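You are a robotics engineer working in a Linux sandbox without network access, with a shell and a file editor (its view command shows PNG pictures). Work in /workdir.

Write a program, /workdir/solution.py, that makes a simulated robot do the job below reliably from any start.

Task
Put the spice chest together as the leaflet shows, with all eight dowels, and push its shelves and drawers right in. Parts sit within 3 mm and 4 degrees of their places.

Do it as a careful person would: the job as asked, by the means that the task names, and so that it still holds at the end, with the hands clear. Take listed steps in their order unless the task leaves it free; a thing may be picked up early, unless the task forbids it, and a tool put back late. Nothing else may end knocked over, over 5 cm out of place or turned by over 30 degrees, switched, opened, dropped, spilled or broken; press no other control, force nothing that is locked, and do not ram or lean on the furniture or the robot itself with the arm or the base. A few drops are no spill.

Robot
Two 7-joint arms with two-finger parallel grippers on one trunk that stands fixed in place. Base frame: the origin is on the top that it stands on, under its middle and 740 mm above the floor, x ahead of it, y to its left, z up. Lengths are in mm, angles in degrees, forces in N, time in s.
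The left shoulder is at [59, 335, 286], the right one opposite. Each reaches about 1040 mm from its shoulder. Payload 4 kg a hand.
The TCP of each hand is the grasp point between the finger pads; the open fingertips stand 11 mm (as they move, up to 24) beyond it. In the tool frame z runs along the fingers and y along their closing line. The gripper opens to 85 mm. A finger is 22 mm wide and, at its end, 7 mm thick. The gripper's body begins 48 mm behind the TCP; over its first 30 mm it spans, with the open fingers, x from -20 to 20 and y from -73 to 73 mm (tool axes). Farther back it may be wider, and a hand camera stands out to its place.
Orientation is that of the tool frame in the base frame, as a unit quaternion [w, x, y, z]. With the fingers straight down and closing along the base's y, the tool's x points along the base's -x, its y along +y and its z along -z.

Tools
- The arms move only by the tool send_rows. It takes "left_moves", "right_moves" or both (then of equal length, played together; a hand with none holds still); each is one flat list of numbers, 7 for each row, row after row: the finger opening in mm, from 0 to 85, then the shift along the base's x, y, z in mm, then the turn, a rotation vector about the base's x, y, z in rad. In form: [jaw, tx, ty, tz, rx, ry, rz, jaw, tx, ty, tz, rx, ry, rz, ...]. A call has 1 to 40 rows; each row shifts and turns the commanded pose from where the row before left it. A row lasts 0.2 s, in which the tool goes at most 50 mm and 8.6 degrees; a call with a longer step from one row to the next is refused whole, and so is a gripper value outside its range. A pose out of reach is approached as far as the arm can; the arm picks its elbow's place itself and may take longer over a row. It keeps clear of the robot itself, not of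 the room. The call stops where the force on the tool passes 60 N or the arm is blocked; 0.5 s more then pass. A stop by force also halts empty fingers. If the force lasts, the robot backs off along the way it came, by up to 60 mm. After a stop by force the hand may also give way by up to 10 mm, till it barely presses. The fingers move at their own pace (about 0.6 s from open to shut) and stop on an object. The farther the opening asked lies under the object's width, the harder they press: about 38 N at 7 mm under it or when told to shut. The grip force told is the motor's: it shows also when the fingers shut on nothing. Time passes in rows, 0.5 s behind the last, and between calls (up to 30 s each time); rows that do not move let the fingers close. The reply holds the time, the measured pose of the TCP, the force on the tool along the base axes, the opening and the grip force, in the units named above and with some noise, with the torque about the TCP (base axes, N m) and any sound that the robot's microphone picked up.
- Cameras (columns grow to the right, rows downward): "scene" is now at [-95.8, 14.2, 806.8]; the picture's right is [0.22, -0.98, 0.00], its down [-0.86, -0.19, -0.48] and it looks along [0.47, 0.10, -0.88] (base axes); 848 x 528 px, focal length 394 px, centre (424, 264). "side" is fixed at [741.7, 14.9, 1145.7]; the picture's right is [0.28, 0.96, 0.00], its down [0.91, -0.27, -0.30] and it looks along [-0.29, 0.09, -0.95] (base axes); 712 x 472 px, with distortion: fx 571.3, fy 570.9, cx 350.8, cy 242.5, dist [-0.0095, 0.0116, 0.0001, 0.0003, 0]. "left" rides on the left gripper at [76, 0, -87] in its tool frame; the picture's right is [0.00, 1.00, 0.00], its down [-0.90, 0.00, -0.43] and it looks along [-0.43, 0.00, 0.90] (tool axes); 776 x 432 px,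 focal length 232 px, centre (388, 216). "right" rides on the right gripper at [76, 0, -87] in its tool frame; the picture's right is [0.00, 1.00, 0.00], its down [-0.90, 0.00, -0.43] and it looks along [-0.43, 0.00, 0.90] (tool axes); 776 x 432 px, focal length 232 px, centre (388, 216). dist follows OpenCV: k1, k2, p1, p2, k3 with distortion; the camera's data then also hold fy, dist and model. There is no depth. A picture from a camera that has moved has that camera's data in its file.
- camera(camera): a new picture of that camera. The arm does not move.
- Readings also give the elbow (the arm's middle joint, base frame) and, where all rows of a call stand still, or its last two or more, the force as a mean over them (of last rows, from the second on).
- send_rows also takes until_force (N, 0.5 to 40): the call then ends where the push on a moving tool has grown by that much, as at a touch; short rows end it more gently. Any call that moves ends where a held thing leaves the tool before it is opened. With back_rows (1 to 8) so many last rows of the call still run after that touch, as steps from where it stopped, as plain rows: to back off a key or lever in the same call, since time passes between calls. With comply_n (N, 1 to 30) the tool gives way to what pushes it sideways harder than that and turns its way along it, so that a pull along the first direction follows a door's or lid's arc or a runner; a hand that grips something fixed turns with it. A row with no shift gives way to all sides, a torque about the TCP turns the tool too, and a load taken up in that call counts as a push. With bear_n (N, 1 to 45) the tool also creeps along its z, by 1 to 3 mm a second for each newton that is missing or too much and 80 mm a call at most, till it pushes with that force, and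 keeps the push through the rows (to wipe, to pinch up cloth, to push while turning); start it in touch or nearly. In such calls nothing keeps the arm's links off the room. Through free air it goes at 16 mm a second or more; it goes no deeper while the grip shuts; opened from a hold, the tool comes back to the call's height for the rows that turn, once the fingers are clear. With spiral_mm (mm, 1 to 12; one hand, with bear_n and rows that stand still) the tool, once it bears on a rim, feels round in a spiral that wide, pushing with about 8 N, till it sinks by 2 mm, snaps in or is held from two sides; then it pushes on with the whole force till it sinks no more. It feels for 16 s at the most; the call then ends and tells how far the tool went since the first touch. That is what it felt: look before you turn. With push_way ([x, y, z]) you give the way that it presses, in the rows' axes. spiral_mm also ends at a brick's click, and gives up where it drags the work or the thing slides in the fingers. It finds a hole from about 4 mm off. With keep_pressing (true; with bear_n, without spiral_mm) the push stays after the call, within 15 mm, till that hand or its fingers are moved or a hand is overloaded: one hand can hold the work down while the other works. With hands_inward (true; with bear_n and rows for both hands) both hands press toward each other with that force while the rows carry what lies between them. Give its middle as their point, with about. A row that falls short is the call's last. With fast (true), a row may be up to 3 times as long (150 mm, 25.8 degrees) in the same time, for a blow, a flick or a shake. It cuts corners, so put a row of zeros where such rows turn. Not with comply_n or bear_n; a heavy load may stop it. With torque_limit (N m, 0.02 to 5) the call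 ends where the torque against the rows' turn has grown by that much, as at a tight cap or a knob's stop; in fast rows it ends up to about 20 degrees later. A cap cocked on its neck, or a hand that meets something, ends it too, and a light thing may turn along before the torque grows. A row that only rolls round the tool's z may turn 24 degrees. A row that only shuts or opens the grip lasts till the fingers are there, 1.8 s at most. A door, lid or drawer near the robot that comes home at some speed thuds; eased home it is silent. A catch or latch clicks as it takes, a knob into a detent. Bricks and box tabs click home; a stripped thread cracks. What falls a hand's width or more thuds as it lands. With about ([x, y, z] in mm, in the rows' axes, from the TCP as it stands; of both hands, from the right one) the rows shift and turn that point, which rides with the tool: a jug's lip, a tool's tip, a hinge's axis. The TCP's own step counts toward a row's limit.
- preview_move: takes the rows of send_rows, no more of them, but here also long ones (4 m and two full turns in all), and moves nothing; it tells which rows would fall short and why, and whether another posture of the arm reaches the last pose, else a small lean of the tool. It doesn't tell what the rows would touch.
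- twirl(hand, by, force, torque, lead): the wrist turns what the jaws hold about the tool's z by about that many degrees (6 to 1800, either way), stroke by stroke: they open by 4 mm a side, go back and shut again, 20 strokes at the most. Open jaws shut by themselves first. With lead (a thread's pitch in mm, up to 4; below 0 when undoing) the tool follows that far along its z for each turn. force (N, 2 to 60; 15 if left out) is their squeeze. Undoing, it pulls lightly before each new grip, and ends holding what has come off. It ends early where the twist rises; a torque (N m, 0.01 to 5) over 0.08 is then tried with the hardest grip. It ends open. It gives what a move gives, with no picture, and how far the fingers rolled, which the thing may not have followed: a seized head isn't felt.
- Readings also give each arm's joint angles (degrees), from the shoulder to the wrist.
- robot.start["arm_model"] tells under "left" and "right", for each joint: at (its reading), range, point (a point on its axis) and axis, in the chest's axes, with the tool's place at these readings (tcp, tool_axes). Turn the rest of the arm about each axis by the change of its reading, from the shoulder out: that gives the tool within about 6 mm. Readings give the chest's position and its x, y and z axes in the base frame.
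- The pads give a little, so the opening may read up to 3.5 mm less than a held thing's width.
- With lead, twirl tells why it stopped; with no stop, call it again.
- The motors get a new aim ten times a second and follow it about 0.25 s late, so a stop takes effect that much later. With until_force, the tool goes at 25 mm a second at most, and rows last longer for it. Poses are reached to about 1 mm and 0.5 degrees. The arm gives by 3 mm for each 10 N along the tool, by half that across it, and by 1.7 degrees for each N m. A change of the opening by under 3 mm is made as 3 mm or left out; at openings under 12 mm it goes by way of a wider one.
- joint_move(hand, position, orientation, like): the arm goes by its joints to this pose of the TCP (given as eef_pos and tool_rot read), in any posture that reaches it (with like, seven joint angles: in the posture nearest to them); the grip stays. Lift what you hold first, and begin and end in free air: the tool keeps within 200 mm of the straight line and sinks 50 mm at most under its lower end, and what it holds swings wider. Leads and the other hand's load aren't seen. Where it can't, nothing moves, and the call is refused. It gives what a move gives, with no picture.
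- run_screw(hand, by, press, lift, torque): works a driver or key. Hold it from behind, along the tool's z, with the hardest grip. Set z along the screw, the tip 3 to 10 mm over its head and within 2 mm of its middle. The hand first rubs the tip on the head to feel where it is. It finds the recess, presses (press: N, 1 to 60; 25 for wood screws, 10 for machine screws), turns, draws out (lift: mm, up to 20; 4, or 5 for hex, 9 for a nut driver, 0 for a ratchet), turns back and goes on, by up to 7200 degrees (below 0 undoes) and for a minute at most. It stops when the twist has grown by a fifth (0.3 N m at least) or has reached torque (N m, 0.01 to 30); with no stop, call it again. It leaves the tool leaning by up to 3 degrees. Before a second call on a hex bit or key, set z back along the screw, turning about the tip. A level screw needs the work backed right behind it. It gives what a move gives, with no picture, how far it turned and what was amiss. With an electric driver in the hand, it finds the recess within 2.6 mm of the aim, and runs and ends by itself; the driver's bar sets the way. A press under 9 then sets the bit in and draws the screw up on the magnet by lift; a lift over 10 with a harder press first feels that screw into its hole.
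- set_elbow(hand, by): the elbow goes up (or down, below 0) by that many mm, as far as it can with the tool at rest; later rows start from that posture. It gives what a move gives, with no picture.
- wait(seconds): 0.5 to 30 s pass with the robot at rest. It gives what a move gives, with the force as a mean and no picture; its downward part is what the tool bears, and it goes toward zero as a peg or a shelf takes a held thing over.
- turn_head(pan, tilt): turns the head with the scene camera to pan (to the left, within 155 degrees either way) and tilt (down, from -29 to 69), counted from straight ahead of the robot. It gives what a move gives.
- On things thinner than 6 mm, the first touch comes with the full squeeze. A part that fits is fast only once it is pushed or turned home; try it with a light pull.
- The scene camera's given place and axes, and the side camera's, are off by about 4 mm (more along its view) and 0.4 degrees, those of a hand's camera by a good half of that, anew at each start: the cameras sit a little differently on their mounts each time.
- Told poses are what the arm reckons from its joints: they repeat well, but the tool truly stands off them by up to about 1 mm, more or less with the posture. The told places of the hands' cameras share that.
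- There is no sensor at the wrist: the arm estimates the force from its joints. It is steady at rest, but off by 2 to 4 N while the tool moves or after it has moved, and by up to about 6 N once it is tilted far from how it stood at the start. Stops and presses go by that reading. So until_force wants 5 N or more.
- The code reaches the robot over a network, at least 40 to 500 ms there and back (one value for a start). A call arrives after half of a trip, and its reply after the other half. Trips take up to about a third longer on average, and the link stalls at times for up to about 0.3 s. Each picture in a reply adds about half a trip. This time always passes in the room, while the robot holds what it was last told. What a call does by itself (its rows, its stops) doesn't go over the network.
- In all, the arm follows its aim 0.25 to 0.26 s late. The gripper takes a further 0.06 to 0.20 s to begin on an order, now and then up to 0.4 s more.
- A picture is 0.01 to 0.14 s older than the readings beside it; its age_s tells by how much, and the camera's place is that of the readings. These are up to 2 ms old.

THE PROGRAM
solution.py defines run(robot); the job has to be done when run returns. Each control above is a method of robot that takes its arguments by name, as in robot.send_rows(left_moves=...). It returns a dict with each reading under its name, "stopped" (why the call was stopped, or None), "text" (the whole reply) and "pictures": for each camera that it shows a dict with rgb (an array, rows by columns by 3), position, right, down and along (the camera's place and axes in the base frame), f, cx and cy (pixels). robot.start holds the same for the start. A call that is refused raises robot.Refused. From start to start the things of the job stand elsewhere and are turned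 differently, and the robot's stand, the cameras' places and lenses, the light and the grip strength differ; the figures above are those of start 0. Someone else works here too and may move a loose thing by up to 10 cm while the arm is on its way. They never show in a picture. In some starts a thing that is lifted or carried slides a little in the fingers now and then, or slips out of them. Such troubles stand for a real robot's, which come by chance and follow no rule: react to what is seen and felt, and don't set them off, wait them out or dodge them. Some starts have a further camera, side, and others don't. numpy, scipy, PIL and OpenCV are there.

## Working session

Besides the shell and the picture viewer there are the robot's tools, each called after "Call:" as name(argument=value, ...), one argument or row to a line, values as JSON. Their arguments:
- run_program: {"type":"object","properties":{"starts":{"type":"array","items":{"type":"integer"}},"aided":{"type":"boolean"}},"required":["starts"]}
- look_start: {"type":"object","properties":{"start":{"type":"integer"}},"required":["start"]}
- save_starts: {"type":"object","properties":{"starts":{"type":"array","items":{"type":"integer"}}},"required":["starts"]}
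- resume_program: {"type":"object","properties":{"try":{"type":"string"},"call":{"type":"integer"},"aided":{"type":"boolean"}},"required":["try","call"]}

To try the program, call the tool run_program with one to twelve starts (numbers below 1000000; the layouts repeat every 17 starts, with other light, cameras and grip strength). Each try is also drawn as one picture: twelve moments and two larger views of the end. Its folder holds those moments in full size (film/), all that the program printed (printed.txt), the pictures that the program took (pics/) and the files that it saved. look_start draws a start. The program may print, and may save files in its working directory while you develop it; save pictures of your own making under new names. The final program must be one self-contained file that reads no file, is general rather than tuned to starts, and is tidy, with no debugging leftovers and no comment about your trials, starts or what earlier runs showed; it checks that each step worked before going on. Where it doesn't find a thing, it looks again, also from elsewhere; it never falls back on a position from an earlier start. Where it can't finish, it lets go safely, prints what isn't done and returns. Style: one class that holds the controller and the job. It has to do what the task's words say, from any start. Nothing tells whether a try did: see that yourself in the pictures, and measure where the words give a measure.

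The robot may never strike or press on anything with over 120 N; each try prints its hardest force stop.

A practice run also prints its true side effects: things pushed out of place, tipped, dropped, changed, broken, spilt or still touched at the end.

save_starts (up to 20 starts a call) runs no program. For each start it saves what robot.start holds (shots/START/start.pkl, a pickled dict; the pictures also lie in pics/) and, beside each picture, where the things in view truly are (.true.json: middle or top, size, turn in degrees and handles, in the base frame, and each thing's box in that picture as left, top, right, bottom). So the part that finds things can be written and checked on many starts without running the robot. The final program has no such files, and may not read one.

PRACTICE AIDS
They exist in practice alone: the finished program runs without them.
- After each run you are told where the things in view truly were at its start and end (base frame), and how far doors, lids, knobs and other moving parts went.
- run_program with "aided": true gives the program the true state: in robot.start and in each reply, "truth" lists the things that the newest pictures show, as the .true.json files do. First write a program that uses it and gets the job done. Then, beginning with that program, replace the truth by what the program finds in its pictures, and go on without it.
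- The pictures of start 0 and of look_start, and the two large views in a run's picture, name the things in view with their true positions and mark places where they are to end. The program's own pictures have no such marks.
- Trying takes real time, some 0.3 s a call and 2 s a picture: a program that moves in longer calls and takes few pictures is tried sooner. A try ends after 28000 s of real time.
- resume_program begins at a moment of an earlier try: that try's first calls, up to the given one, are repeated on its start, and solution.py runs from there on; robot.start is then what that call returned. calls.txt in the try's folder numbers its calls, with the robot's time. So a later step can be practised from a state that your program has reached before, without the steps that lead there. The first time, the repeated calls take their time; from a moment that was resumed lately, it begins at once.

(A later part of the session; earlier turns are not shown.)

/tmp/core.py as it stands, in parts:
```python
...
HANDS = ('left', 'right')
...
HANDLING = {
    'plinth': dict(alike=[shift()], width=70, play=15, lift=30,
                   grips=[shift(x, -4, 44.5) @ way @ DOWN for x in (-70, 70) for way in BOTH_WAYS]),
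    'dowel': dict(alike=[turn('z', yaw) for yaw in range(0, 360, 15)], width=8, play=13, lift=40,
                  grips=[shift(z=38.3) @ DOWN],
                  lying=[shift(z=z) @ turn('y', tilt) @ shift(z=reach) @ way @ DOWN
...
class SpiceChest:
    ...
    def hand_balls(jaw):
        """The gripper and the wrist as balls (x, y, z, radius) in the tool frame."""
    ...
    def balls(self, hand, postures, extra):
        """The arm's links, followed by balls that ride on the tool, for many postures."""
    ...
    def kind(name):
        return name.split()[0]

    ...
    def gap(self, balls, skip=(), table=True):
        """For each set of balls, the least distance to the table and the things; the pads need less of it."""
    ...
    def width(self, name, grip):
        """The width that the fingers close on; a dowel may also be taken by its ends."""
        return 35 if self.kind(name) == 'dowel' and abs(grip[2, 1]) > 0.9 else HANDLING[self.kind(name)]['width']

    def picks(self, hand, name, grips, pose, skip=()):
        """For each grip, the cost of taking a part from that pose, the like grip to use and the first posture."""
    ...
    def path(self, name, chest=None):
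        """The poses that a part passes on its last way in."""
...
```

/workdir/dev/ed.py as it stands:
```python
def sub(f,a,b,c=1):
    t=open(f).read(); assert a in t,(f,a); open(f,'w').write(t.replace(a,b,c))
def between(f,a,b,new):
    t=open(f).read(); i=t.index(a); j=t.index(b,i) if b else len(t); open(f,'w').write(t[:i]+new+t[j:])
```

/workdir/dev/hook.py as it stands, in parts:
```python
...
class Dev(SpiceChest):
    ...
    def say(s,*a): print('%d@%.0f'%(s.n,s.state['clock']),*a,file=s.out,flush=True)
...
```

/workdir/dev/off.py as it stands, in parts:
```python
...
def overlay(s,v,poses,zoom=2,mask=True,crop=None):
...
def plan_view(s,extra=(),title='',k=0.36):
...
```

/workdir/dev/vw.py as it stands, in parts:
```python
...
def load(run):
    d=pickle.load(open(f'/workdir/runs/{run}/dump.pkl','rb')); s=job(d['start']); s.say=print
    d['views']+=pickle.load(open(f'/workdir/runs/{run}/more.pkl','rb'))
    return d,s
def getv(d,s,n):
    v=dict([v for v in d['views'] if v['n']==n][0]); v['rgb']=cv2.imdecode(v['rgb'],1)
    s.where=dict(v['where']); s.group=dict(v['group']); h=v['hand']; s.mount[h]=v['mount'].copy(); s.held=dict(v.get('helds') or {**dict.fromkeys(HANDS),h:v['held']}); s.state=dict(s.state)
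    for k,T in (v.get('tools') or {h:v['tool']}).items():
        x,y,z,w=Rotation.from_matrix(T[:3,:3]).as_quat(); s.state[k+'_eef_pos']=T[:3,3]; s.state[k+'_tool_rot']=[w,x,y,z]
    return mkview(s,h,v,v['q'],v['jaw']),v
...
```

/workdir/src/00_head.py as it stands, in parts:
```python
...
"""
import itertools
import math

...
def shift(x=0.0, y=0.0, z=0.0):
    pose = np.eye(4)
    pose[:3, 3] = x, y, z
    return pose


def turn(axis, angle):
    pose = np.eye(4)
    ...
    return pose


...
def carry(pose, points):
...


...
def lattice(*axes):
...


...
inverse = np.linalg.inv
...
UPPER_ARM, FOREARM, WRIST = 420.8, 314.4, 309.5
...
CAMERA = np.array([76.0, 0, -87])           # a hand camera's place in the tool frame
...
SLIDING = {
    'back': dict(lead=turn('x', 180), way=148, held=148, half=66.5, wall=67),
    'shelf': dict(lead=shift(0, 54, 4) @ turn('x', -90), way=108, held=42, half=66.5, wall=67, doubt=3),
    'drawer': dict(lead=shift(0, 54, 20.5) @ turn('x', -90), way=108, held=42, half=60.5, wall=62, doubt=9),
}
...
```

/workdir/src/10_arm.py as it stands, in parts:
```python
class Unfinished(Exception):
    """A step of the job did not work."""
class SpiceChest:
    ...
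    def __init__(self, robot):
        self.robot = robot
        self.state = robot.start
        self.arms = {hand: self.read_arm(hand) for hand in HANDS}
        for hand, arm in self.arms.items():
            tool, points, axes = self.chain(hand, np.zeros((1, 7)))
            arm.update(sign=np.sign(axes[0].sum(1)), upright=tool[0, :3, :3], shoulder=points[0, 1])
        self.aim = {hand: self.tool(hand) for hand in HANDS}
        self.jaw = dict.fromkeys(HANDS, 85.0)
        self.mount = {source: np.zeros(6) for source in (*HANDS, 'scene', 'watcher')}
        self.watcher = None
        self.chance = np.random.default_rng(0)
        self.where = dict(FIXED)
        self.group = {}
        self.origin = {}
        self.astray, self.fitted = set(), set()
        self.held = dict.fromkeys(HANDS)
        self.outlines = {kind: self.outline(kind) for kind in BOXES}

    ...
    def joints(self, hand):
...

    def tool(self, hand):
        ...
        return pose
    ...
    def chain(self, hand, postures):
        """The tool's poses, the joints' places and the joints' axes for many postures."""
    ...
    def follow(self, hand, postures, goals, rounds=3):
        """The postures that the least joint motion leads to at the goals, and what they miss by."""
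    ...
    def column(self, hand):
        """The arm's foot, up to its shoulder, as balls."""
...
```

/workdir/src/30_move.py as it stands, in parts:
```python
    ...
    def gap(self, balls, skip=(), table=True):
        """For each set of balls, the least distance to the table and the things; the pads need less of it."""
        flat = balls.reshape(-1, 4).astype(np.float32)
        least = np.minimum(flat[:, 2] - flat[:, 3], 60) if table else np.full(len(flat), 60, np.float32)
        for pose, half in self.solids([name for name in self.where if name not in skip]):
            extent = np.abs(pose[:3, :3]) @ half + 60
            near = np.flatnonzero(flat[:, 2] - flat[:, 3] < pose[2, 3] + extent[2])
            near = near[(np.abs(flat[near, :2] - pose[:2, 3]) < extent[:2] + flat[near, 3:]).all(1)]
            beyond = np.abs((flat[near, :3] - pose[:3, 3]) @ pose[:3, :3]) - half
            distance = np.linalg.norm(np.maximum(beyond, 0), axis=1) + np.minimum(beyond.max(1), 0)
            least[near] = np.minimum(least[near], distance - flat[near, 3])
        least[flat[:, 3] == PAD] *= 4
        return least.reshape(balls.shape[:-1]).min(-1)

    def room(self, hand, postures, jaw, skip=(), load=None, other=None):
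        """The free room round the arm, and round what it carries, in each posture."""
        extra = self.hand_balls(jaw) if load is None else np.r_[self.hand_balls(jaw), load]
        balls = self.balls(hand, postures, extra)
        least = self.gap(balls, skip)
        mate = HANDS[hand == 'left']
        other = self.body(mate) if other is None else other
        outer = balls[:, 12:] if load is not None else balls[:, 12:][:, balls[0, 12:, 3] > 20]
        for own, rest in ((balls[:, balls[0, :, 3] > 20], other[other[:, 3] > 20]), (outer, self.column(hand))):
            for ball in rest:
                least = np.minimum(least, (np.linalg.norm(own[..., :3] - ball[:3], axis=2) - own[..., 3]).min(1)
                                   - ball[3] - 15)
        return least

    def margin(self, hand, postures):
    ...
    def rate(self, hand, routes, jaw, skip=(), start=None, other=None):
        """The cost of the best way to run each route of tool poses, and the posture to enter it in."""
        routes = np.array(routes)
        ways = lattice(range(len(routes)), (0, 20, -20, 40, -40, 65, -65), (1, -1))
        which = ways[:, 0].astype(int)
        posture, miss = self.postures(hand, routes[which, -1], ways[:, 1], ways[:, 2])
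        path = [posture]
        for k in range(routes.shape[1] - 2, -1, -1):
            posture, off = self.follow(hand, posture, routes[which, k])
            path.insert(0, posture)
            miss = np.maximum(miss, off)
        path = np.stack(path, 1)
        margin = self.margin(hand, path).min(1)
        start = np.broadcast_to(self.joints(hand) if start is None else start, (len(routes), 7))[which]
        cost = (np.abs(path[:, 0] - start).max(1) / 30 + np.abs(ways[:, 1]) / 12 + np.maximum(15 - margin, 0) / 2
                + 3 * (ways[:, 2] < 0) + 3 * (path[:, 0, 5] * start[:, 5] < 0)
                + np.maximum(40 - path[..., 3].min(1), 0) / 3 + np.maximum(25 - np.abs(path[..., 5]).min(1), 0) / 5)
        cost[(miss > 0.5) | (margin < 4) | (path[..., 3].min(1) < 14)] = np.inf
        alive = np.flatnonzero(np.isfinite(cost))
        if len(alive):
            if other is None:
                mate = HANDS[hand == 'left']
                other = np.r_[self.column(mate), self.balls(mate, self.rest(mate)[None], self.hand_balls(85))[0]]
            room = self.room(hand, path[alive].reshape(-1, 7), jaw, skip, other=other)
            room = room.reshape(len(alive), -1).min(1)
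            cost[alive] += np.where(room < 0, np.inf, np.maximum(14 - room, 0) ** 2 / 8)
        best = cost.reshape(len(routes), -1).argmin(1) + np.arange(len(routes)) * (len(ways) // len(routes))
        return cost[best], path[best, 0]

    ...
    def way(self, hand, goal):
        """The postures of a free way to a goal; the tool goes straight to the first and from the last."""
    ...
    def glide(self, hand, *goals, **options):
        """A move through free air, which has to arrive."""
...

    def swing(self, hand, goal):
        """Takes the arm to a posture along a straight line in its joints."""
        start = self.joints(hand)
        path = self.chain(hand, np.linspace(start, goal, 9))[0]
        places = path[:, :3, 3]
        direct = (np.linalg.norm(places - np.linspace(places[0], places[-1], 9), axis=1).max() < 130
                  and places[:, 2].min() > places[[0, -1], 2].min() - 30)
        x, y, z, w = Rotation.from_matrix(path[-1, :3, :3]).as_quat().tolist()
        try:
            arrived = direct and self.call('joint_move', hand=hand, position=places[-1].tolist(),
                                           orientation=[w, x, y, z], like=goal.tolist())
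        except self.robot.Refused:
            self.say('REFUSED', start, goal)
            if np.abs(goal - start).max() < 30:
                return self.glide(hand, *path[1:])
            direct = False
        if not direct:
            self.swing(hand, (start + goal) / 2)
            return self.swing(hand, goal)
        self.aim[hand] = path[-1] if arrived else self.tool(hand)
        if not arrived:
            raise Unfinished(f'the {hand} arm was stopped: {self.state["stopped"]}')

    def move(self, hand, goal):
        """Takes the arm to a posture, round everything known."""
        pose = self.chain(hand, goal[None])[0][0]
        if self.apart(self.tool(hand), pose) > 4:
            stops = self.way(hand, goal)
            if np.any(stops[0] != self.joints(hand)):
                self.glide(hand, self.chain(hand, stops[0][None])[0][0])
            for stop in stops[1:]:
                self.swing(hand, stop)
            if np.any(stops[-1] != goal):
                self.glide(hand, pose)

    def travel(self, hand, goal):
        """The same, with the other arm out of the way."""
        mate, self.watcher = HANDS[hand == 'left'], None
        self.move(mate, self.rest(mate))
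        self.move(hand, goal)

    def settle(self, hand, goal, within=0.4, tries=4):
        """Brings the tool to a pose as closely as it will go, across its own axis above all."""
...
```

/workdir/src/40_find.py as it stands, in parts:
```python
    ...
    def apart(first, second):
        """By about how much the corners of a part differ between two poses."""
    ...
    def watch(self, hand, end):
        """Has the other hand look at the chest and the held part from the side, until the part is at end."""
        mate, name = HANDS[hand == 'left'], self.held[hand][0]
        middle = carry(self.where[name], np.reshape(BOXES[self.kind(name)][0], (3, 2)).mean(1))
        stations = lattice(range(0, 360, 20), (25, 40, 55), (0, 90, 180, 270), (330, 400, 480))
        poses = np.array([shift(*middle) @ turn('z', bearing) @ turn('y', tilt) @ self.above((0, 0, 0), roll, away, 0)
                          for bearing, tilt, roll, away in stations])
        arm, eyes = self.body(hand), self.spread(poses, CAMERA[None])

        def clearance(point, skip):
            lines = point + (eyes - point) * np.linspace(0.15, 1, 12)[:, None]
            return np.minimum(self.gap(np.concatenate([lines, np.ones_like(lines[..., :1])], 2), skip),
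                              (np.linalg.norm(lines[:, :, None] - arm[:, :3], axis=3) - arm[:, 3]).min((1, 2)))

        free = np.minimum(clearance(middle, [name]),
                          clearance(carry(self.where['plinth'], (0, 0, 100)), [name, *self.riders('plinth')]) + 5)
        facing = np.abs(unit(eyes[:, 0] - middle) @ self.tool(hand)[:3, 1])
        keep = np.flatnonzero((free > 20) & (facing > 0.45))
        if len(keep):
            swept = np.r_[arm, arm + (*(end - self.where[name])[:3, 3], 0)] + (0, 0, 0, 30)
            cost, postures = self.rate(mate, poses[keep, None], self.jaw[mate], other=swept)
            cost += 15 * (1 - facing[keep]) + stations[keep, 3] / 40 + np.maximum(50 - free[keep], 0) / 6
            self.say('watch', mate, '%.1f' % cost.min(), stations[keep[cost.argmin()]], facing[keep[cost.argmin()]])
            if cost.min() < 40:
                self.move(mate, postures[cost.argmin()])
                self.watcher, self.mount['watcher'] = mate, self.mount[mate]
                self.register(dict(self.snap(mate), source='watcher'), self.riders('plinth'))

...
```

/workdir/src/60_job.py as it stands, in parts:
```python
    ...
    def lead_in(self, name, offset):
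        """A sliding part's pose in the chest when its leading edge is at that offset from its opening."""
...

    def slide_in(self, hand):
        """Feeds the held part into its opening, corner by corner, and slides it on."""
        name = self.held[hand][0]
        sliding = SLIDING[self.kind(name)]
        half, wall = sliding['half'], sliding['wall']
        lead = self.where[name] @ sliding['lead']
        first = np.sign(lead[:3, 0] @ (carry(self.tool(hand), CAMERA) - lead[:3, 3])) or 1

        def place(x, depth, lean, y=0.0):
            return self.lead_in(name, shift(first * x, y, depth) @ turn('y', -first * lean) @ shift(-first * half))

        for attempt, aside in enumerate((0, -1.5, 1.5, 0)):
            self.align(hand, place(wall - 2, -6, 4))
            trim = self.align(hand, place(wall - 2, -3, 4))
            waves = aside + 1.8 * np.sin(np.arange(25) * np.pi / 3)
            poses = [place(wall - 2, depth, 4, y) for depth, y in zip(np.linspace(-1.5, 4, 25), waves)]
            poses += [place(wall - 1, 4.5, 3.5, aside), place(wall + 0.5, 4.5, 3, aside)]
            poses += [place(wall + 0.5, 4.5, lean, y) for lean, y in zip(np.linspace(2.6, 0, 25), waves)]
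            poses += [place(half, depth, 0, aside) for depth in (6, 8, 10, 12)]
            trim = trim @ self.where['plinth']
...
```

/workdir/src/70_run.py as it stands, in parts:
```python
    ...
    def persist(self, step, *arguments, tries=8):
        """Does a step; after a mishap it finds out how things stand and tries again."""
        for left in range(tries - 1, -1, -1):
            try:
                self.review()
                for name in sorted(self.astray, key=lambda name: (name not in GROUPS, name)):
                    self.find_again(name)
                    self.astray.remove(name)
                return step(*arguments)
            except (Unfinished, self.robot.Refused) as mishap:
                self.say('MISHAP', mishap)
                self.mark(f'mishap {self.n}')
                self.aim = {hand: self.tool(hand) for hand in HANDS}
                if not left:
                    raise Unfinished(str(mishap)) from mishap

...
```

```bash
cd /workdir && awk -F@ '$1>=770' runs/035_start84/log.txt | cut -c1-220 | head -70; tail -5 runs/035_start84/log.txt | cut -c1-200; sed -n '790,830p' runs/035_start84/calls.txt | cut -c1-260; tail -30 runs/035_start84/printed.txt | cut -c1-200
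```

```text
770@1101    sight plinth right 0.70 405 [-0.32 -0.24 -0.76 -0.07]
770@1101    sight plinth scene 0.88 341 [-0.06 -0.19  0.02 -0.36]
770@1101    sight plinth right 0.71 406 [-0.05  0.02 -0.75  0.01]
770@1101    register scene 0.87 321 [ 0.08  0.43  0.2  -0.01  0.   -0.03]
770@1101    refine drawer red 0.86 59 [ 0.27 -0.45  0.11 -0.38  0.39  0.28]
770@1101    out seen 0.4 felt -2.1
770@1101    truth [('plinth', [496, 47, 13], -3, 0, [0.0, 26.0]), ('drawer', [495, 33, 47], -2, 0, [26.0, 69.0])]
770@1101 MARK the second drawer
771@1101 fetch drawer green 8.6
771@1101 aside drawer green [450. 275.] 119.99999999999999
771@1101 take drawer green left cost 4.7 6
774@1118    sight drawer green left 0.86 176 [-3.57  1.15  0.59  0.25]
774@1118    refine drawer green 0.86 176 [-0.    0.11  0.05  0.19 -0.   -0.01]
774@1118    hue drawer green drawer green [-0.16 -0.37  0.21] [0.18 0.16 0.26]
776@1120    sight drawer green left 0.92 160 [ 0.15  0.36 -1.99  0.  ]
776@1120    refine drawer green 0.93 116 [ 0.04  0.28  0.32  0.03  0.01 -0.02]
783@1131    HELD off drawer green [-232.1  -90.2   25.6] yaw -32 tilt 0
783@1131    grip q 0.83 141 [-0.02 -0.48  0.97 -0.14  0.12  0.21]
787@1136 take drawer green left cost 5.9 6
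789@1142    sight drawer green left 0.71 209 [-0.12 -0.1   0.92 -0.18]
789@1142    refine drawer green 0.70 210 [ 0.05  0.19  0.03  0.14 -0.2  -0.03]
789@1142    hue drawer green drawer green [-0.32 -0.33  0.23] [-0.01  0.12  0.27]
791@1146    sight drawer green left 0.81 180 [ 0.39  0.47  0.23 -0.18]
791@1146    refine drawer green 0.81 180 [-0.08 -0.07  0.11  0.    0.15  0.08]
799@1162 watch right 27.1 [200.  55. 270. 480.] 0.7509929005740852
802@1167 REFUSED [ 67.  -28.6   0.8 108.6  19.6 108.9  69.5] [150.09 -18.1   -0.72 132.16  39.71 104.7  135.71]
804@1170 REFUSED [105.8 -23.4  -1.5 120.3  29.6 106.1 103.9] [150.09 -18.1   -0.72 132.16  39.71 104.7  135.71]
805@1170 REFUSED [105.8 -23.4  -1.5 120.3  29.6 106.1 103.9] [127.95 -20.75  -1.11 126.23  34.66 105.4  119.81]
807@1172 REFUSED [109.4 -21.3 -12.3 125.9  34.6 100.4 127.5] [150.09 -18.1   -0.72 132.16  39.71 104.7  135.71]
808@1172 REFUSED [109.4 -21.3 -12.3 125.9  34.6 100.4 127.5] [129.75 -19.7   -6.51 129.03  37.16 102.55 131.61]
810@1174 REFUSED [111.  -20.7 -18.  128.8  37.2  97.4 138.4] [150.09 -18.1   -0.72 132.16  39.71 104.7  135.71]
811@1174 REFUSED [111.  -20.7 -18.  128.8  37.2  97.4 138.4] [130.55 -19.4   -9.36 130.48  38.46 101.05 137.06]
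813@1177 REFUSED [113.8 -20.6 -19.3 130.   38.5  96.2 143.6] [150.09 -18.1   -0.72 132.16  39.71 104.7  135.71]
814@1177 REFUSED [113.8 -20.6 -19.3 130.   38.5  96.2 143.6] [131.95 -19.35 -10.01 131.08  39.11 100.45 139.66]
816@1179 REFUSED [115.1 -20.4 -20.3 130.7  39.1  95.5 145.7] [150.09 -18.1   -0.72 132.16  39.71 104.7  135.71]
817@1179 REFUSED [115.1 -20.4 -20.3 130.7  39.1  95.5 145.7] [132.6  -19.25 -10.51 131.43  39.41 100.1  140.71]
819@1182 REFUSED [115.8 -20.6 -20.8 131.2  39.4  95.1 146.6] [150.09 -18.1   -0.72 132.16  39.71 104.7  135.71]
820@1182 REFUSED [115.8 -20.6 -20.8 131.2  39.4  95.1 146.6] [132.95 -19.35 -10.76 131.68  39.56  99.9  141.16]
822@1184 REFUSED [116.1 -20.7 -20.6 131.3  39.6  94.8 147.6] [150.09 -18.1   -0.72 132.16  39.71 104.7  135.71]
823@1184 REFUSED [116.1 -20.7 -20.6 131.3  39.6  94.8 147.6] [133.1  -19.4  -10.66 131.73  39.66  99.75 141.66]
825@1186 REFUSED [116.3 -20.9 -20.6 131.4  39.8  94.6 147.9] [150.09 -18.1   -0.72 132.16  39.71 104.7  135.71]
826@1186 REFUSED [116.3 -20.9 -20.6 131.4  39.8  94.6 147.9] [133.2  -19.5  -10.66 131.78  39.76  99.65 141.81]
828@1189 REFUSED [116.5 -21.1 -20.5 131.5  39.9  94.3 148.2] [150.09 -18.1   -0.72 132.16  39.71 104.7  135.71]
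829@1189 REFUSED [116.5 -21.1 -20.5 131.5  39.9  94.3 148.2] [133.3  -19.6  -10.61 131.83  39.81  99.5  141.96]
831@1191 REFUSED [116.4 -21.  -20.6 131.6  39.8  94.2 148. ] [150.09 -18.1   -0.72 132.16  39.71 104.7  135.71]
832@1191 REFUSED [116.4 -21.  -20.6 131.6  39.8  94.2 148. ] [133.25 -19.55 -10.66 131.88  39.76  99.45 141.86]
834@1194 REFUSED [116.4 -20.9 -20.9 131.6  39.7  94.3 147.8] [150.09 -18.1   -0.72 132.16  39.71 104.7  135.71]
835@1194 REFUSED [116.4 -20.9 -20.9 131.6  39.7  94.3 147.8] [133.25 -19.5  -10.81 131.88  39.71  99.5  141.76]
837@1196 REFUSED [116.4 -20.9 -20.8 131.6  39.7  94.3 147.8] [150.09 -18.1   -0.72 132.16  39.71 104.7  135.71]
838@1196 REFUSED [116.4 -20.9 -20.8 131.6  39.7  94.3 147.8] [133.25 -19.5  -10.76 131.88  39.71  99.5  141.76]
840@1198 REFUSED [116.4 -20.9 -20.8 131.6  39.7  94.3 147.8] [150.09 -18.1   -0.72 132.16  39.71 104.7  135.71]
841@1198 REFUSED [116.4 -20.9 -20.8 131.6  39.7  94.3 147.8] [133.25 -19.5  -10.76 131.88  39.71  99.5  141.76]
843@1201 REFUSED [116.4 -21.  -20.9 131.6  39.6  94.3 147.8] [150.09 -18.1   -0.72 132.16  39.71 104.7  135.71]
844@1201 REFUSED [116.4 -21.  -20.9 131.6  39.6  94.3 147.8] [133.25 -19.55 -10.81 131.88  39.66  99.5  141.76]
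846@1203 REFUSED [116.4 -21.  -20.9 131.6  39.6  94.3 147.8] [150.09 -18.1   -0.72 132.16  39.71 104.7  135.71]
847@1203 REFUSED [116.4 -21.  -20.9 131.6  39.6  94.3 147.8] [133.25 -19.55 -10.81 131.88  39.66  99.5  141.76]
849@1205 REFUSED [116.4 -21.  -20.9 131.6  39.6  94.3 147.8] [150.09 -18.1   -0.72 132.16  39.71 104.7  135.71]
850@1205 REFUSED [116.4 -21.  -20.9 131.6  39.6  94.3 147.8] [133.25 -19.55 -10.81 131.88  39.66  99.5  141.76]
852@1208 REFUSED [116.4 -21.  -20.9 131.6  39.6  94.3 147.8] [150.09 -18.1   -0.72 132.16  39.71 104.7  135.71]
853@1208 REFUSED [116.4 -21.  -20.9 131.6  39.6  94.3 147.8] [133.25 -19.55 -10.81 131.88  39.66  99.5  141.76]
855@1210 REFUSED [116.4 -21.  -20.9 131.6  39.6  94.3 147.8] [150.09 -18.1   -0.72 132.16  39.71 104.7  135.71]
856@1210 REFUSED [116.4 -21.  -20.9 131.6  39.6  94.3 147.8] [133.25 -19.55 -10.81 131.88  39.66  99.5  141.76]
858@1212 REFUSED [116.4 -21.  -20.9 131.6  39.6  94.3 147.8] [150.09 -18.1   -0.72 132.16  39.71 104.7  135.71]
859@1212 REFUSED [116.4 -21.  -20.9 131.6  39.6  94.3 147.8] [133.25 -19.55 -10.81 131.88  39.66  99.5  141.76]
861@1215 REFUSED [116.4 -21.  -20.9 131.6  39.6  94.3 147.8] [150.09 -18.1   -0.72 132.16  39.71 104.7  135.71]
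862@1215 REFUSED [116.4 -21.  -20.9 131.6  39.6  94.3 147.8] [133.25 -19.55 -10.81 131.88  39.66  99.5  141.76]
864@1217 REFUSED [116.4 -21.  -20.9 131.6  39.6  94.3 147.8] [150.09 -18.1   -0.72 132.16  39.71 104.7  135.71]
865@1217 REFUSED [116.4 -21.  -20.9 131.6  39.6  94.3 147.8] [133.25 -19.55 -10.81 131.88  39.66  99.5  141.76]
867@1220 REFUSED [116.4 -21.  -20.9 131.6  39.6  94.3 147.8] [150.09 -18.1   -0.72 132.16  39.71 104.7  135.71]
868@1220 REFUSED [116.4 -21.  -20.9 131.6  39.6  94.3 147.8] [133.25 -19.55 -10.81 131.88  39.66  99.5  141.76]
    yield buf + _floatstr(value)
                ~~~~~~~~~^^^^^^^
RecursionError: maximum recursion depth exceeded

790 1145.8 s camera
791 1148.3 s send_rows
792 1149.1 s send_rows
793 1149.8 s send_rows
794 1151.0 s send_rows
795 1152.2 s send_rows
796 1155.2 s send_rows
797 1160.5 s joint_move
798 1161.7 s send_rows
799 1162.8 s send_rows
800 1167.2 s joint_move
801 1169.8 s joint_move
802 1172.2 s send_rows
803 1174.5 s send_rows
804 1176.9 s send_rows
805 1179.3 s send_rows
806 1181.7 s send_rows
807 1184.0 s send_rows
808 1186.4 s send_rows
809 1188.8 s send_rows
810 1191.2 s send_rows
811 1193.5 s send_rows
812 1195.9 s send_rows
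813 1198.3 s send_rows
814 1200.7 s send_rows
815 1203.0 s send_rows
816 1205.4 s send_rows
817 1207.8 s send_rows
818 1210.2 s send_rows
819 1212.5 s send_rows
820 1214.9 s send_rows
821 1217.3 s send_rows
822 1219.6 s send_rows
823 1222.0 s send_rows
824 1224.4 s send_rows
825 1226.9 s send_rows
826 1229.2 s send_rows
827 1231.6 s send_rows
828 1234.0 s send_rows
829 1236.3 s send_rows
830 1238.7 s send_rows
FAILED RecursionError('maximum recursion depth exceeded')
```

```bash
cd /workdir && cat dev/hook.py dev/vw.py dev/body.py dev/ed.py | head -220
```

```text
import pickle, time, glob
np.set_printoptions(precision=2,suppress=True,linewidth=220)
MID={'dowel':(0,0,17.5),'side':(0,0,74),'back':(0,0,73.5),'shelf':(0,0,4),'top':(0,0,27),'drawer':(0,-9,21.5),'plinth':(0,0,13)}
class Dev(SpiceChest):
    last=None
    def __init__(s,robot):
        s.log=[]; s.shots=[]; s.truth=robot.start.get('truth'); s.n=0; s.out=open('log.txt','w'); s.marks={}; s.at={}
        super().__init__(robot)
    def say(s,*a): print('%d@%.0f'%(s.n,s.state['clock']),*a,file=s.out,flush=True)
    def call(s,control,**k):
        s.n+=1
        try: ok=super().call(control,**k)
        except Unfinished: s.say('LOST',control,s.state['stopped'],[(h,s.tool(h)[:3,3].round()) for h in HANDS],[l[:100] for l in s.state['text'].split('\n') if 'sound' in l or 'thud' in l]); raise
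        if not ok: s.say('STOP',control,s.state['stopped'],[l[:160] for l in s.state['text'].split('\n') if not l.startswith(('left_','right_','chest ','head ','clock','left joints','right joints','stopped'))])
        return ok
    def rep(s,a,start):
        s.say('     '+' | '.join('%.1f %s %s'%((inverse(start)@l['tool'])[2,3],(change(start,l['tool'])[:3]@start[:3,:2]).round(1),(l['F']@start[:3,:3]).round().astype(int)) for l in s.log[a:]).replace('  ',' ').replace('[ ','['))
    def press(s,h,start,*a,**k):
        n=len(s.log); r=super().press(h,start,*a,**k); s.say('     ',' '.join('%.1f/%d'%(start[2,3]-l['tool'][2,3],l['F'][2]) for l in s.log[n:]),'side',(s.log[-2]['tool']-start)[:2,3].round(1),s.log[-2]['F'][:2].round()); return r
    def auto(s):
        import re
        here=np.r_[s.tool('left')[:3,3],s.tool('right')[:3,3]]; C=[]
        for f in sorted(glob.glob('/workdir/runs/*/log.txt'),reverse=True):
            tags=[m[2] for l in open(f) if (m:=re.match(r'\d+@(\d+) MARK (.*)',l)) and abs(int(m[1])-s.state['clock'])<2]
            if not tags: continue
            m=pickle.load(open(f.replace('log.txt','dump.pkl'),'rb'))
            C+=[(np.abs(m['at'][t]-here).max(),f,t,m['marks'][t]) for t in tags]
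            if C and min(C)[0]<1: break
        e,f,tag,state=min(C); assert e<15,e
        s.__dict__.update(pickle.loads(state)); s.say('restored',f,tag,e); s.aim={h:s.tool(h) for h in HANDS} if e>1 else s.aim; return tag
    def go(s,h,*goals,**k):
        r=super().go(h,*goals,**k); goal=goals[-1]
        s.log.append(dict(n=s.n,h=h,goal=goal,tool=s.tool(h),q=s.joints(h),F=s.force(h),T=s.state[h+'_ft_torque'],op=s.state[h+'_opening'],t=s.state['clock'],ok=r)); return r
    def snap(s,h):
        s.n+=1; r=s.robot.camera(camera=h); p=r['pictures'][h]; s.truth=r.get('truth',s.truth) if h in HANDS else s.truth; s.htruth=r.get('truth')
        s.shots.append(dict(p,n=s.n,hand=h,q={k:s.joints(k) for k in HANDS},jaw={k:s.state[k+'_opening'] for k in HANDS},where=dict(s.where),group=dict(s.group),mount=s.mount[h].copy(),held=s.held.get(h),helds=dict(s.held),tool=s.tool(h) if h in HANDS else None,tools={k:s.tool(k) for k in HANDS},truth=s.htruth))
        if h in HANDS and s.held[h] and s.truth and s.held[h][0]!=s.last:
            name=s.held[h][0]; k=s.kind(name); c=carry(s.where[name],MID[k]); T=[t for t in s.truth if k in t['name']]
            if T: t=min(T,key=lambda t:np.linalg.norm(t['centre']-c)); s.say('   HELD off',name,((t['centre']-c)@s.tool(h)[:3,:3]).round(1),'yaw',round((t['yaw']-heading(s.where[name])+45)%90-45),'tilt',t['tilt'])
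        if h in HANDS: s.last=s.held[h] and s.held[h][0]
        return s.view(h,p)
    def show(s,*names):
        s.say('   truth',[(t['name'][-6:],[int(v) for v in t['centre']],int(t['yaw']),t['tilt'],t['foot_top_z']) for t in s.truth or [] if any(n in t['name'] for n in names)])
    def mark(s,tag):
        s.marks[tag]=pickle.dumps({k:v for k,v in s.__dict__.items() if k not in('robot','state','log','shots','out','marks','at','outlines','truth')}); s.at[tag]=np.r_[s.tool('left')[:3,3],s.tool('right')[:3,3]]; s.say('MARK',tag)
    def restore(s,f,tag): s.__dict__.update(pickle.loads(pickle.load(open(f,'rb'))['marks'][tag]))
    def dump(s):
        for v in s.shots: v['rgb']=cv2.imencode('.jpg',np.asarray(v['rgb'],np.uint8),[cv2.IMWRITE_JPEG_QUALITY,96])[1]
        pickle.dump(dict(start={k:v for k,v in s.robot.start.items() if k!='pictures'},views=s.shots[:150],log=s.log,marks=s.marks,at=s.at),open('dump.pkl','wb'))
        pickle.dump(s.shots[150:],open('more.pkl','wb'))
def xy(T): return np.r_[T[:3,3],heading(T)]
def run(robot):
    s=Dev(robot)
    try: body(s)
    except BaseException as e:
        import traceback; s.say(traceback.format_exc()[-1500:]); print('FAILED',repr(e)[:200])
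    finally: s.dump()
"""vw.py run n [n...] : overlay of known things on the snaps with these call numbers (state after the snap = next snap's where if -a)"""
import sys; sys.path.insert(0,'/workdir/dev')
from off import *
def load(run):
    d=pickle.load(open(f'/workdir/runs/{run}/dump.pkl','rb')); s=job(d['start']); s.say=print
    d['views']+=pickle.load(open(f'/workdir/runs/{run}/more.pkl','rb'))
    return d,s
def getv(d,s,n):
    v=dict([v for v in d['views'] if v['n']==n][0]); v['rgb']=cv2.imdecode(v['rgb'],1)
    s.where=dict(v['where']); s.group=dict(v['group']); h=v['hand']; s.mount[h]=v['mount'].copy(); s.held=dict(v.get('helds') or {**dict.fromkeys(HANDS),h:v['held']}); s.state=dict(s.state)
    for k,T in (v.get('tools') or {h:v['tool']}).items():
        x,y,z,w=Rotation.from_matrix(T[:3,:3]).as_quat(); s.state[k+'_eef_pos']=T[:3,3]; s.state[k+'_tool_rot']=[w,x,y,z]
    return mkview(s,h,v,v['q'],v['jaw']),v
if __name__=='__main__':
    d,s=load(sys.argv[1]); ims=[]
    for n in sys.argv[2:]:
        raw=n.endswith('r'); V,v=getv(d,s,int(n.rstrip('r')))
        names=s.riders('plinth')+[x[0] for x in s.held.values() if x]
        ims.append(overlay(s,V,{} if raw else {k:s.where[k] for k in names},2,not raw))
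    cv2.imwrite('/tmp/m.png',np.vstack(ims))
def body(s):
    tag=s.auto() if s.state['clock']>1 else None
    done=s.__dict__.get('done',0) if tag else 0
    s.__dict__.setdefault('fitted',set())
    try:
        for k,(name,*step) in enumerate(s.steps()):
            if k<done: continue
            s.done=k; s.persist(*step); s.done=k+1; s.mark(name)
        print('ALL DONE')
    except Unfinished as e: print('GAVE UP',name,e); s.say('GAVE UP',name,e)
    s.withdraw()
def sub(f,a,b,c=1):
    t=open(f).read(); assert a in t,(f,a); open(f,'w').write(t.replace(a,b,c))
def between(f,a,b,new):
    t=open(f).read(); i=t.index(a); j=t.index(b,i) if b else len(t); open(f,'w').write(t[:i]+new+t[j:])
```

```bash
cd /workdir && cat > /tmp/a1.py <<'E'
import sys; sys.path.insert(0,'/workdir/dev')
from vw import *
d,s=load('035_start84')
for v in d['views']:
    if v['n'] in (651,656,675):
        B={h:s.balls(h,v['q'][h][None],s.hand_balls(v['jaw'][h]))[0] for h in HANDS}
        D=np.linalg.norm(B['left'][:,None,:3]-B['right'][None,:,:3],axis=2)-B['left'][:,None,3]-B['right'][None,:,3]
        i,j=np.unravel_index(D.argmin(),D.shape); print(v['n'],D.min(),i,j,len(D),B['left'][i],B['right'][j],v['q'])
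# least arm-arm distance in all views over recent runs
import glob,os
for r in sorted(glob.glob('runs/035*')):
    d,s=load(os.path.basename(r)); m=[]
    for v in d['views']:
        B={h:s.balls(h,v['q'][h][None],s.hand_balls(v['jaw'][h]))[0] for h in HANDS}
        D=np.linalg.norm(B['left'][:,None,:3]-B['right'][None,:,:3],axis=2)-B['left'][:,None,3]-B['right'][None,:,3]
        i,j=np.unravel_index(D.argmin(),D.shape); m.append((round(D.min()),v['n'],i,j))
    print(r,sorted(m)[:1], 'j1 range',[ (min(v['q'][h][0] for v in d['views']),max(v['q'][h][0] for v in d['views'])) for h in HANDS])
E
python3 /tmp/a1.py; grep -h ' watch ' runs/035*/log.txt runs/033*/log.txt | awk '{print $4}' | sort -n | tr '\n' ' '
```

```text
651 24.268011078768453 11 22 107 [403.23 -26.27 447.73  48.  ] [354.7  -81.78 469.11   4.5 ] {'left': array([46.3, 65.6, -1.1, 30.5,  9.9, 91.9, 46. ]), 'right': array([76.8,  4.2, -6.9, 94.6, 53.8, 96.1, 74.9])}
656 22.92611967585296 8 46 107 [328.63  56.81 459.61  54.  ] [304.88  -8.16 508.87   8.  ] {'left': array([46.3, 65.6, -1.1, 30.5,  9.9, 91.8, 46. ]), 'right': array([77.4,  4.3, -6.2, 95. , 53.9, 95.8, 74.6])}
675 118.16170350223851 6 104 107 [282.29 105.28 429.17  54.  ] [222.38 -31.81 297.72  27.  ] {'left': array([46.3, 65.6, -1.1, 30.5,  9.9, 91.8, 46. ]), 'right': array([ 92.7,  16.9,  -3.2, 132.4,  51.7,  72.5, -61.5])}
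runs/035_start77 [(52, 184, np.int64(16), np.int64(71))] j1 range [(np.float64(-78.0), np.float64(67.9)), (np.float64(-21.5), np.float64(89.1))]
runs/035_start78 [(59, 306, np.int64(100), np.int64(54))] j1 range [(np.float64(-32.4), np.float64(83.5)), (np.float64(-16.0), np.float64(96.3))]
runs/035_start79 [(90, 259, np.int64(83), np.int64(0))] j1 range [(np.float64(-13.5), np.float64(93.3)), (np.float64(-57.9), np.float64(58.7))]
runs/035_start80 [(37, 328, np.int64(3), np.int64(16))] j1 range [(np.float64(-134.6), np.float64(59.6)), (np.float64(-19.7), np.float64(88.3))]
runs/035_start81 [(74, 296, np.int64(105), np.int64(12))] j1 range [(np.float64(-14.1), np.float64(90.2)), (np.float64(-33.1), np.float64(68.0))]
runs/035_start82 [(55, 366, np.int64(16), np.int64(106))] j1 range [(np.float64(-15.9), np.float64(77.3)), (np.float64(-30.9), np.float64(72.9))]
runs/035_start83 [(63, 750, np.int64(16), np.int64(54))] j1 range [(np.float64(-14.0), np.float64(94.1)), (np.float64(-22.9), np.float64(134.6))]
runs/035_start84 [(23, 656, np.int64(8), np.int64(46))] j1 range [(np.float64(-14.1), np.float64(92.1)), (np.float64(-21.6), np.float64(92.7))]
runs/035_start86 [(67, 237, np.int64(102), np.int64(54))] j1 range [(np.float64(-26.7), np.float64(68.4)), (np.float64(-17.2), np.float64(64.3))]
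runs/035_start92 [(63, 776, np.int64(13), np.int64(105))] j1 range [(np.float64(-42.5), np.float64(62.3)), (np.float64(-91.9), np.float64(94.0))]
inf inf inf 10.4 10.4 10.5 10.5 10.5 10.5 10.5 10.6 10.6 10.6 10.6 10.7 10.7 10.8 10.8 10.8 10.8 10.8 10.8 10.8 10.8 10.9 10.9 10.9 10.9 10.9 10.9 11.0 11.0 11.0 11.1 11.3 11.4 11.5 11.5 11.6 11.6 11.6 12.0 12.9 13.8 14.0 14.3 14.4 14.5 15.1 15.1 15.3 15.4 15.4 15.4 15.5 15.5 15.5 15.6 15.6 15.7 15.7 15.7 15.7 15.8 15.8 15.8 15.9 16.0 16.3 16.3 16.3 16.5 16.5 16.6 16.9 17.0 17.0 17.0 17.0 17.1 17.1 17.2 17.2 17.2 17.3 17.3 17.4 17.4 17.5 17.7 17.8 17.8 17.8 17.8 17.9 17.9 17.9 18.0 18.1 18.1 18.1 18.2 18.3 18.3 18.3 18.4 18.5 18.7 18.7 18.8 18.9 19.2 19.2 19.3 20.0 20.2 20.7 21.2 21.3 21.7 21.8 22.6 23.4 23.9 25.7 26.2 27.1 28.9 
```

```bash
cd /workdir && cat > /tmp/e1.py <<'E'
import sys; sys.path.insert(0,'/workdir/dev')
from ed import *
f='src/30_move.py'
between(f,"        outer = balls[:, 12:] if load","        return least\n\n    def margin","""        outer = balls[:, 12:] if load is not None else balls[:, 12:][:, balls[0, 12:, 3] > 20]
        mine, theirs = ((each[:, 3] > 20) | (np.arange(len(each)) % 6 == 0) for each in (balls[0], other))
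        for own, rest, spare in ((balls[:, mine], other[theirs], 25), (outer, self.column(hand), 15)):
            for ball in rest:
                least = np.minimum(least, (np.linalg.norm(own[..., :3] - ball[:3], axis=2) - own[..., 3]).min(1)
                                   - ball[3] - spare)
""")
sub(f,"""        cost[(miss > 0.5) | (margin < 4)""","""        cost += sum(10 * (np.abs(path[:, 0] - each).max(1) < 30) for each in self.shunned[hand])
        cost[(miss > 0.5) | (margin < 4)""")
sub(f,'def swing(self, hand, goal):','def swing(self, hand, goal, splits=4):')
sub(f,"""        if not direct:
            self.swing(hand, (start + goal) / 2)
            return self.swing(hand, goal)
        self.aim[hand] = path[-1] if arrived else self.tool(hand)
        if not arrived:
            raise Unfinished(f'the {hand} arm was stopped: {self.state["stopped"]}')
""","""        if splits and not direct:
            self.swing(hand, (start + goal) / 2, splits - 1)
            return self.swing(hand, goal, splits - 1)
        self.aim[hand] = path[-1] if arrived else self.tool(hand)
        if not arrived:
            raise Unfinished(f'the {hand} arm was stopped: {self.state["stopped"] or "no way"}')
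""")
sub(f,"            direct = False\n","            direct = arrived = False\n")
between(f,'    def move(self','    def travel','''    def move(self, hand, goal):
        """Takes the arm to a posture, round everything known; one that it cannot reach is shunned afterwards."""
        pose = self.chain(hand, goal[None])[0][0]
        if self.apart(self.tool(hand), pose) < 4:
            return
        try:
            stops = self.way(hand, goal)
            if np.any(stops[0] != self.joints(hand)):
                self.glide(hand, self.chain(hand, stops[0][None])[0][0])
            for stop in stops[1:]:
                self.swing(hand, stop)
            if np.any(stops[-1] != goal):
                self.glide(hand, pose)
        except Unfinished:
            if not self.astray:
                self.shunned[hand].append(goal)
            raise

''')
sub('src/10_arm.py',"        self.chance =","        self.shunned = {hand: [] for hand in HANDS}\n        self.chance =")
sub('src/70_run.py',"        for left in range(tries - 1, -1, -1):","        self.shunned = {hand: [] for hand in HANDS}\n        for left in range(tries - 1, -1, -1):")
sub('src/40_find.py',"        keep = np.flatnonzero((free > 20) & (facing > 0.45))\n        if len(keep):",
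"        keep = np.flatnonzero((free > 20) & (facing > 0.45) & (poses[:, 0, 3] > WRIST * poses[:, 0, 2]))\n        if len(keep) and len(self.shunned[mate]) < 2:")
f='src/60_job.py'
between(f,'    def slide_in','        for attempt, aside in enumerate','''    def cornered(self, name, corner, x, depth, lean, y=0.0):
        """A sliding part's pose in the chest with a leading corner (1 or -1) at x, y and depth, the other behind."""
        half = SLIDING[self.kind(name)]['half']
        return self.lead_in(name, shift(corner * x, y, depth) @ turn('y', -corner * lean) @ shift(-corner * half))

    def first_corner(self, hand):
        """The held part's corner that is to go in first: the one by the camera, if the arm has room for that."""
        name, grip = self.held[hand]
        sliding = SLIDING[self.kind(name)]
        near = np.sign(carry(inverse(sliding['lead']) @ grip, CAMERA)[0]) or 1
        poses = [self.where['plinth'] @ self.cornered(name, corner, sliding['wall'], depth, 4) @ grip
                 for corner, depth in lattice((near, -near), (-6, 5))]
        postures = self.follow(hand, np.tile(self.joints(hand), (4, 1)), np.array(poses))[0]
        room = self.room(hand, postures, self.width(name, grip), [name]).reshape(2, 2).min(1)
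        self.say('   lean room', room)
        return near if room[0] > min(room[1] - 2, 4) else -near

    def slide_in(self, hand):
        """Feeds the held part into its opening, corner by corner, and slides it on."""
        name = self.held[hand][0]
        sliding = SLIDING[self.kind(name)]
        half, wall = sliding['half'], sliding['wall']
        place = functools.partial(self.cornered, name, self.first_corner(hand))
''')
sub('src/00_head.py','import itertools\n','import functools\nimport itertools\n')
E
python3 /tmp/e1.py; grep -n -B12 -A12 'GAVE' runs/035_start80/log.txt | cut -c1-200 | head -60; grep -n 'LOST' -B10 -A22 runs/035_start80/log.txt | cut -c1-200; cat dev/off.py
```

```text
325-591@998 fetch dowel 3 inf
326-591@998 MISHAP no dowel is left that a hand can get at
327-591@998 MARK mishap 591
328-592@998 fetch dowel 3 inf
329-592@998 MISHAP no dowel is left that a hand can get at
330-592@998 MARK mishap 592
331-593@998 fetch dowel 3 inf
332-593@998 MISHAP no dowel is left that a hand can get at
333-593@998 MARK mishap 593
334-594@998 fetch dowel 3 inf
335-594@998 MISHAP no dowel is left that a hand can get at
336-594@998 MARK mishap 594
337:594@998 GAVE UP dowel 2 of the side right no dowel is left that a hand can get at
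243-435@723    register scene 0.92 533 [ 0.08  0.26  0.76 -0.03  0.02  0.04]
244-435@723    refine shelf 1 0.90 42 [ 0.7   0.24 -0.    0.   -0.08  0.2 ]
245-435@723    out seen -0.2 felt -1.8
246-435@723    truth [('plinth', [180, 202, 13], 76, 0, [0.0, 26.0]), (' shelf', [184, 200, 74], -104, 180, [70.0, 78.0]), (' shelf', [184, 201, 126], -104, 180, [122.0, 130.0])]
247-435@723 MARK the shelf 1
248-436@723 take dowel 3 right cost 10.1 8
249-438@730    sight dowel 3 right 0.91 209 [0.41 0.24 0.01 0.21]
250-438@730    refine dowel 3 1.00 20 [-0.2  -0.02 -0.06 -0.02 -0.08  0.  ]
251-440@733    sight dowel 3 right 0.93 158 [-0.07 -0.05  0.41  0.04]
252-440@733    refine dowel 3 1.00 20 [ 0.02 -0.26 -0.12  0.05  0.02  0.  ]
253:447@743 LOST joint_move stopped (right hand): the held thing left the tool; the commanded pose is now the measured one [('left', array([369., 419., 380.])), ('right', array([368., -99., 176.]))] [
254-447@743 MISHAP the dowel 3 has slipped out of the fingers
255-447@743 MARK mishap 447
256-455@752    sight block right 0.91 599 [-0.16  0.06  0.03 -0.08]
257-455@752    refine dowel 3 0.61 61 [ 0.94  0.7  -0.07 -0.53  0.77 -0.05]
258-455@752    seek ['dowel 3'] [1.6  1.01 0.28 0.26]
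259-455@752    seek ['dowel 3'] [1.32 0.87 1.38 0.91]
260-455@752    seek ['dowel 3'] [0.96 0.58 1.36 0.76]
261-455@752    seek ['dowel 3'] [1.04 0.63 1.   0.87]
262-455@752    seek ['dowel 3'] [1.   0.62 0.77 0.76]
263-455@752    seek ['dowel 3'] [0.74 0.73 1.01 1.04]
264-455@752 fetch dowel 3 inf
265-455@752 take dowel 1 right cost 9.2 8
266-457@784    sight dowel 1 right 0.97 167 [0.23 0.08 0.34 0.02]
267-457@784    refine dowel 1 1.00 21 [ 0.11 -0.09 -0.05  0.12 -0.1   0.  ]
268-459@788    sight dowel 1 right 0.85 198 [-0.03 -0.39  0.1  -0.06]
269-459@788    refine dowel 1 1.00 20 [ 0.06 -0.21 -0.15 -0.02  0.06 -0.  ]
270-466@798    HELD off dowel 1 [0.3 0.3 0.3] yaw -30 tilt 0
271-467@798    sight plinth right 0.84 309 [ 0.12 -0.59 -0.13  0.2 ]
272-467@798    register scene 0.92 514 [ 0.81 -0.6  -0.05 -0.03 -0.03 -0.05]
273-467@798    refine side left 0.98 52 [ 0.09  0.02 -0.04  0.07 -0.12  0.13]
274-476@808       6.0/3 8.4/5 9.4/9 11.1/10 11.1/1 side [-0.5  0.2] [-0. -3.]
275-476@808    depth 8.080661308891564
import sys,glob,pickle,types,numpy as np,cv2,time,json
np.set_printoptions(precision=2,suppress=True,linewidth=220)
sys.path.insert(0,'/workdir/dev')
from mont import mont
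SRC=''.join(open(f).read() for f in sorted(glob.glob('/workdir/src/*.py')))
open('/tmp/core.py','w').write(SRC); sys.path.insert(0,'/tmp')
import core
from core import *
def job(start): return SpiceChest(types.SimpleNamespace(start=start))
def mkview(s,h,pic,q,jaw=None):
    s.state=dict(s.state)
    for k in HANDS: s.state[k+'_joint angles']=q[k]
    if isinstance(jaw,dict): s.state.update({k+'_opening':j for k,j in jaw.items()})
    elif jaw is not None: s.state[h+'_opening']=jaw
    return s.view(h,pic)
def survey(f):
    d=pickle.load(open(f,'rb')); s=job(d['start'])
    return s,[mkview(s,v['hand'],v,v['q']) for v in d['views']],d['start'].get('truth')
def overlay(s,v,poses,zoom=2,mask=True,crop=None):
    im=cv2.resize(np.clip(v['rgb'],0,255).astype(np.uint8)[:,:,::-1],None,fx=zoom,fy=zoom,interpolation=cv2.INTER_CUBIC)
    if mask:
        cs,_=cv2.findContours(cv2.resize(v['clear'],None,fx=zoom,fy=zoom,interpolation=0),cv2.RETR_LIST,cv2.CHAIN_APPROX_SIMPLE); cv2.drawContours(im,cs,-1,(255,0,255),1)
    al={**s.where,**poses}; sol=s.solids([n for n in al if s.kind(n)!='dowel'],al); P=[]
    for n,T in poses.items():
        o=s.outlines[s.kind(n)].copy(); o[:,:3]=carry(T,o[:,:3]); o[:,3:12]=(o[:,3:12].reshape(-1,3)@T[:3,:3].T).reshape(-1,9)
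        e=s.edges(v,o,sol,2)
        if e:
            for p in s.project(v,o[e['index'],:3]): cv2.circle(im,(int((p[0]*zoom-.5)*8),int((p[1]*zoom-.5)*8)),8,(255,255,0),-1,cv2.LINE_AA,3); P.append(p*zoom)
    if crop and P:
        a=np.maximum(np.min(P,0)-crop,0).astype(int); b=(np.max(P,0)+crop).astype(int); im=im[a[1]:b[1],a[0]:b[0]]
    return im
def xy(T): return np.r_[T[:3,3],heading(T)]
def truth_groups(tr):
    g=lambda n:[t for t in tr if t['name']==n]; F=lambda p,yaw:shift(p[0],p[1],0)@turn('z',yaw); o={}
    t=g('chest plinth')[0]; o['plinth']=F(t['centre'],t['yaw'])
    if g('chest top'): t=g('chest top')[0]; o['top']=F(t['centre'],t['yaw'])
    if g('spice drawer'): t=g('spice drawer')[0]; o['drawer red']=F(t['centre'],t['yaw'])@shift(0,9,0)
    t=g('fluted dowel'); o['block']=F(np.mean([u['centre'] for u in t],0),t[0]['yaw'])
    t=g('chest side'); o['siderack']=F(np.mean([u['centre'] for u in t],0),t[0]['yaw'])
    t=g('chest shelf'); o['shelfrack']=F(np.mean([u['centre'] for u in t],0),t[0]['yaw'])@shift(0,29,0)
    return o
def members(G):
    return {n:T@p for g,T in G.items() for n,p in GROUPS[g].items()}
def layout(n):
    d=pickle.load(open(f'/workdir/dev/lay/lay_start{n}.pkl','rb')); s=job(d['start']); s.where=d['where']; s.group=d['group']; s.say=lambda *a:None
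    for h in HANDS: s.state[h+'_joint angles']=s.rest(h)
    s.table=np.concatenate(s.footprints([n for n in s.where if n not in FIXED]))
    return s
def plan_view(s,extra=(),title='',k=0.36):
    im=np.full((int(1200*k),int(1450*k),3),255,np.uint8); P=lambda p:(int((800-p[1])*k),int((1050-p[0])*k))
    def box(pose,half,col):
        c=carry(pose,lattice((-1,1),(-1,1),(-1,1))*half); cv2.polylines(im,[cv2.convexHull(np.array([P(p) for p in c]))],True,col,1,cv2.LINE_AA)
    for n in s.where:
        col={'plinth':(255,0,0),'drawer':(0,0,255),'top':(0,140,0)}.get(s.kind(n),(90,90,90))
        for pose,half in s.solids([n]): box(pose,half,col)
    T=s.where['plinth']; cv2.arrowedLine(im,P(T[:3,3]),P(carry(T,(0,-110,0))),(255,0,0),2)
    for h in HANDS: cv2.circle(im,P(s.arms[h]['shoulder']),int(52*k),(0,0,0),2)
    for T,col in extra: box(T,np.array([86,65,1]),col); cv2.arrowedLine(im,P(T[:3,3]),P(carry(T,(0,-110,0))),col,1)
    cv2.putText(im,title,(5,15),0,.5,(0,0,0),1); return im
```

```bash
cd /workdir && cat > /tmp/a2.py <<'E'
import sys; sys.path.insert(0,'/workdir/dev')
from vw import *
d,s=load('035_start80')
s.__dict__.update(pickle.loads(d['marks']['mishap 594']))
s.shunned={h:[] for h in HANDS}
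for h in HANDS: s.state[h+'_joint angles']=s.rest(h)
T=inverse(s.where['block'])@s.where['dowel 3']; print(carry(T,[(0,0,0),(0,0,35)]))
for n in s.where:
    if n!='dowel 3':
        g=s.gap(np.array([[[*carry(s.where['dowel 3'],(0,0,z)),4] for z in (0,17,35)]]),[k for k in s.where if k!=n],False)
        if g<59: print(n,g, carry(inverse(s.where[n])@s.where['dowel 3'],[(0,0,0),(0,0,35)]))
H=HANDLING['dowel']
for h in HANDS: print(s.picks(h,'dowel 3',H['lying']+H['interim'],s.where['dowel 3'])[0])
cv2.imwrite('/tmp/m.png',plan_view(s,k=0.7))
E
python3 /tmp/a2.py; ls runs/035_start80/pics | sed -n '1,400p' | tail -3; python3 - <<'E'
import sys; sys.path.insert(0,'/workdir/dev')
from vw import *
d,s=load('035_start80')
print([(v['n'],v['hand']) for v in d['views'] if 447<v['n']<457])
V,v=getv(d,s,455); cv2.imwrite('/tmp/m2.png',overlay(s,V,{},2,False))
E
```

```text
[[-47.81  61.01   3.82]
 [-16.98  44.44   3.82]]
block [0.44] [[-47.81  61.01   3.82]
 [-16.98  44.44   3.82]]
siderack [18.94] [[ -20.92  -87.94    3.95]
 [  11.05 -102.17    3.95]]
[inf inf inf inf inf inf inf inf inf inf inf inf]
[inf inf inf inf inf inf inf inf inf inf inf inf]
627_scene.png
628_scene.json
628_scene.png
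[(448, 'scene'), (449, 'scene'), (452, 'right'), (455, 'right')]
```

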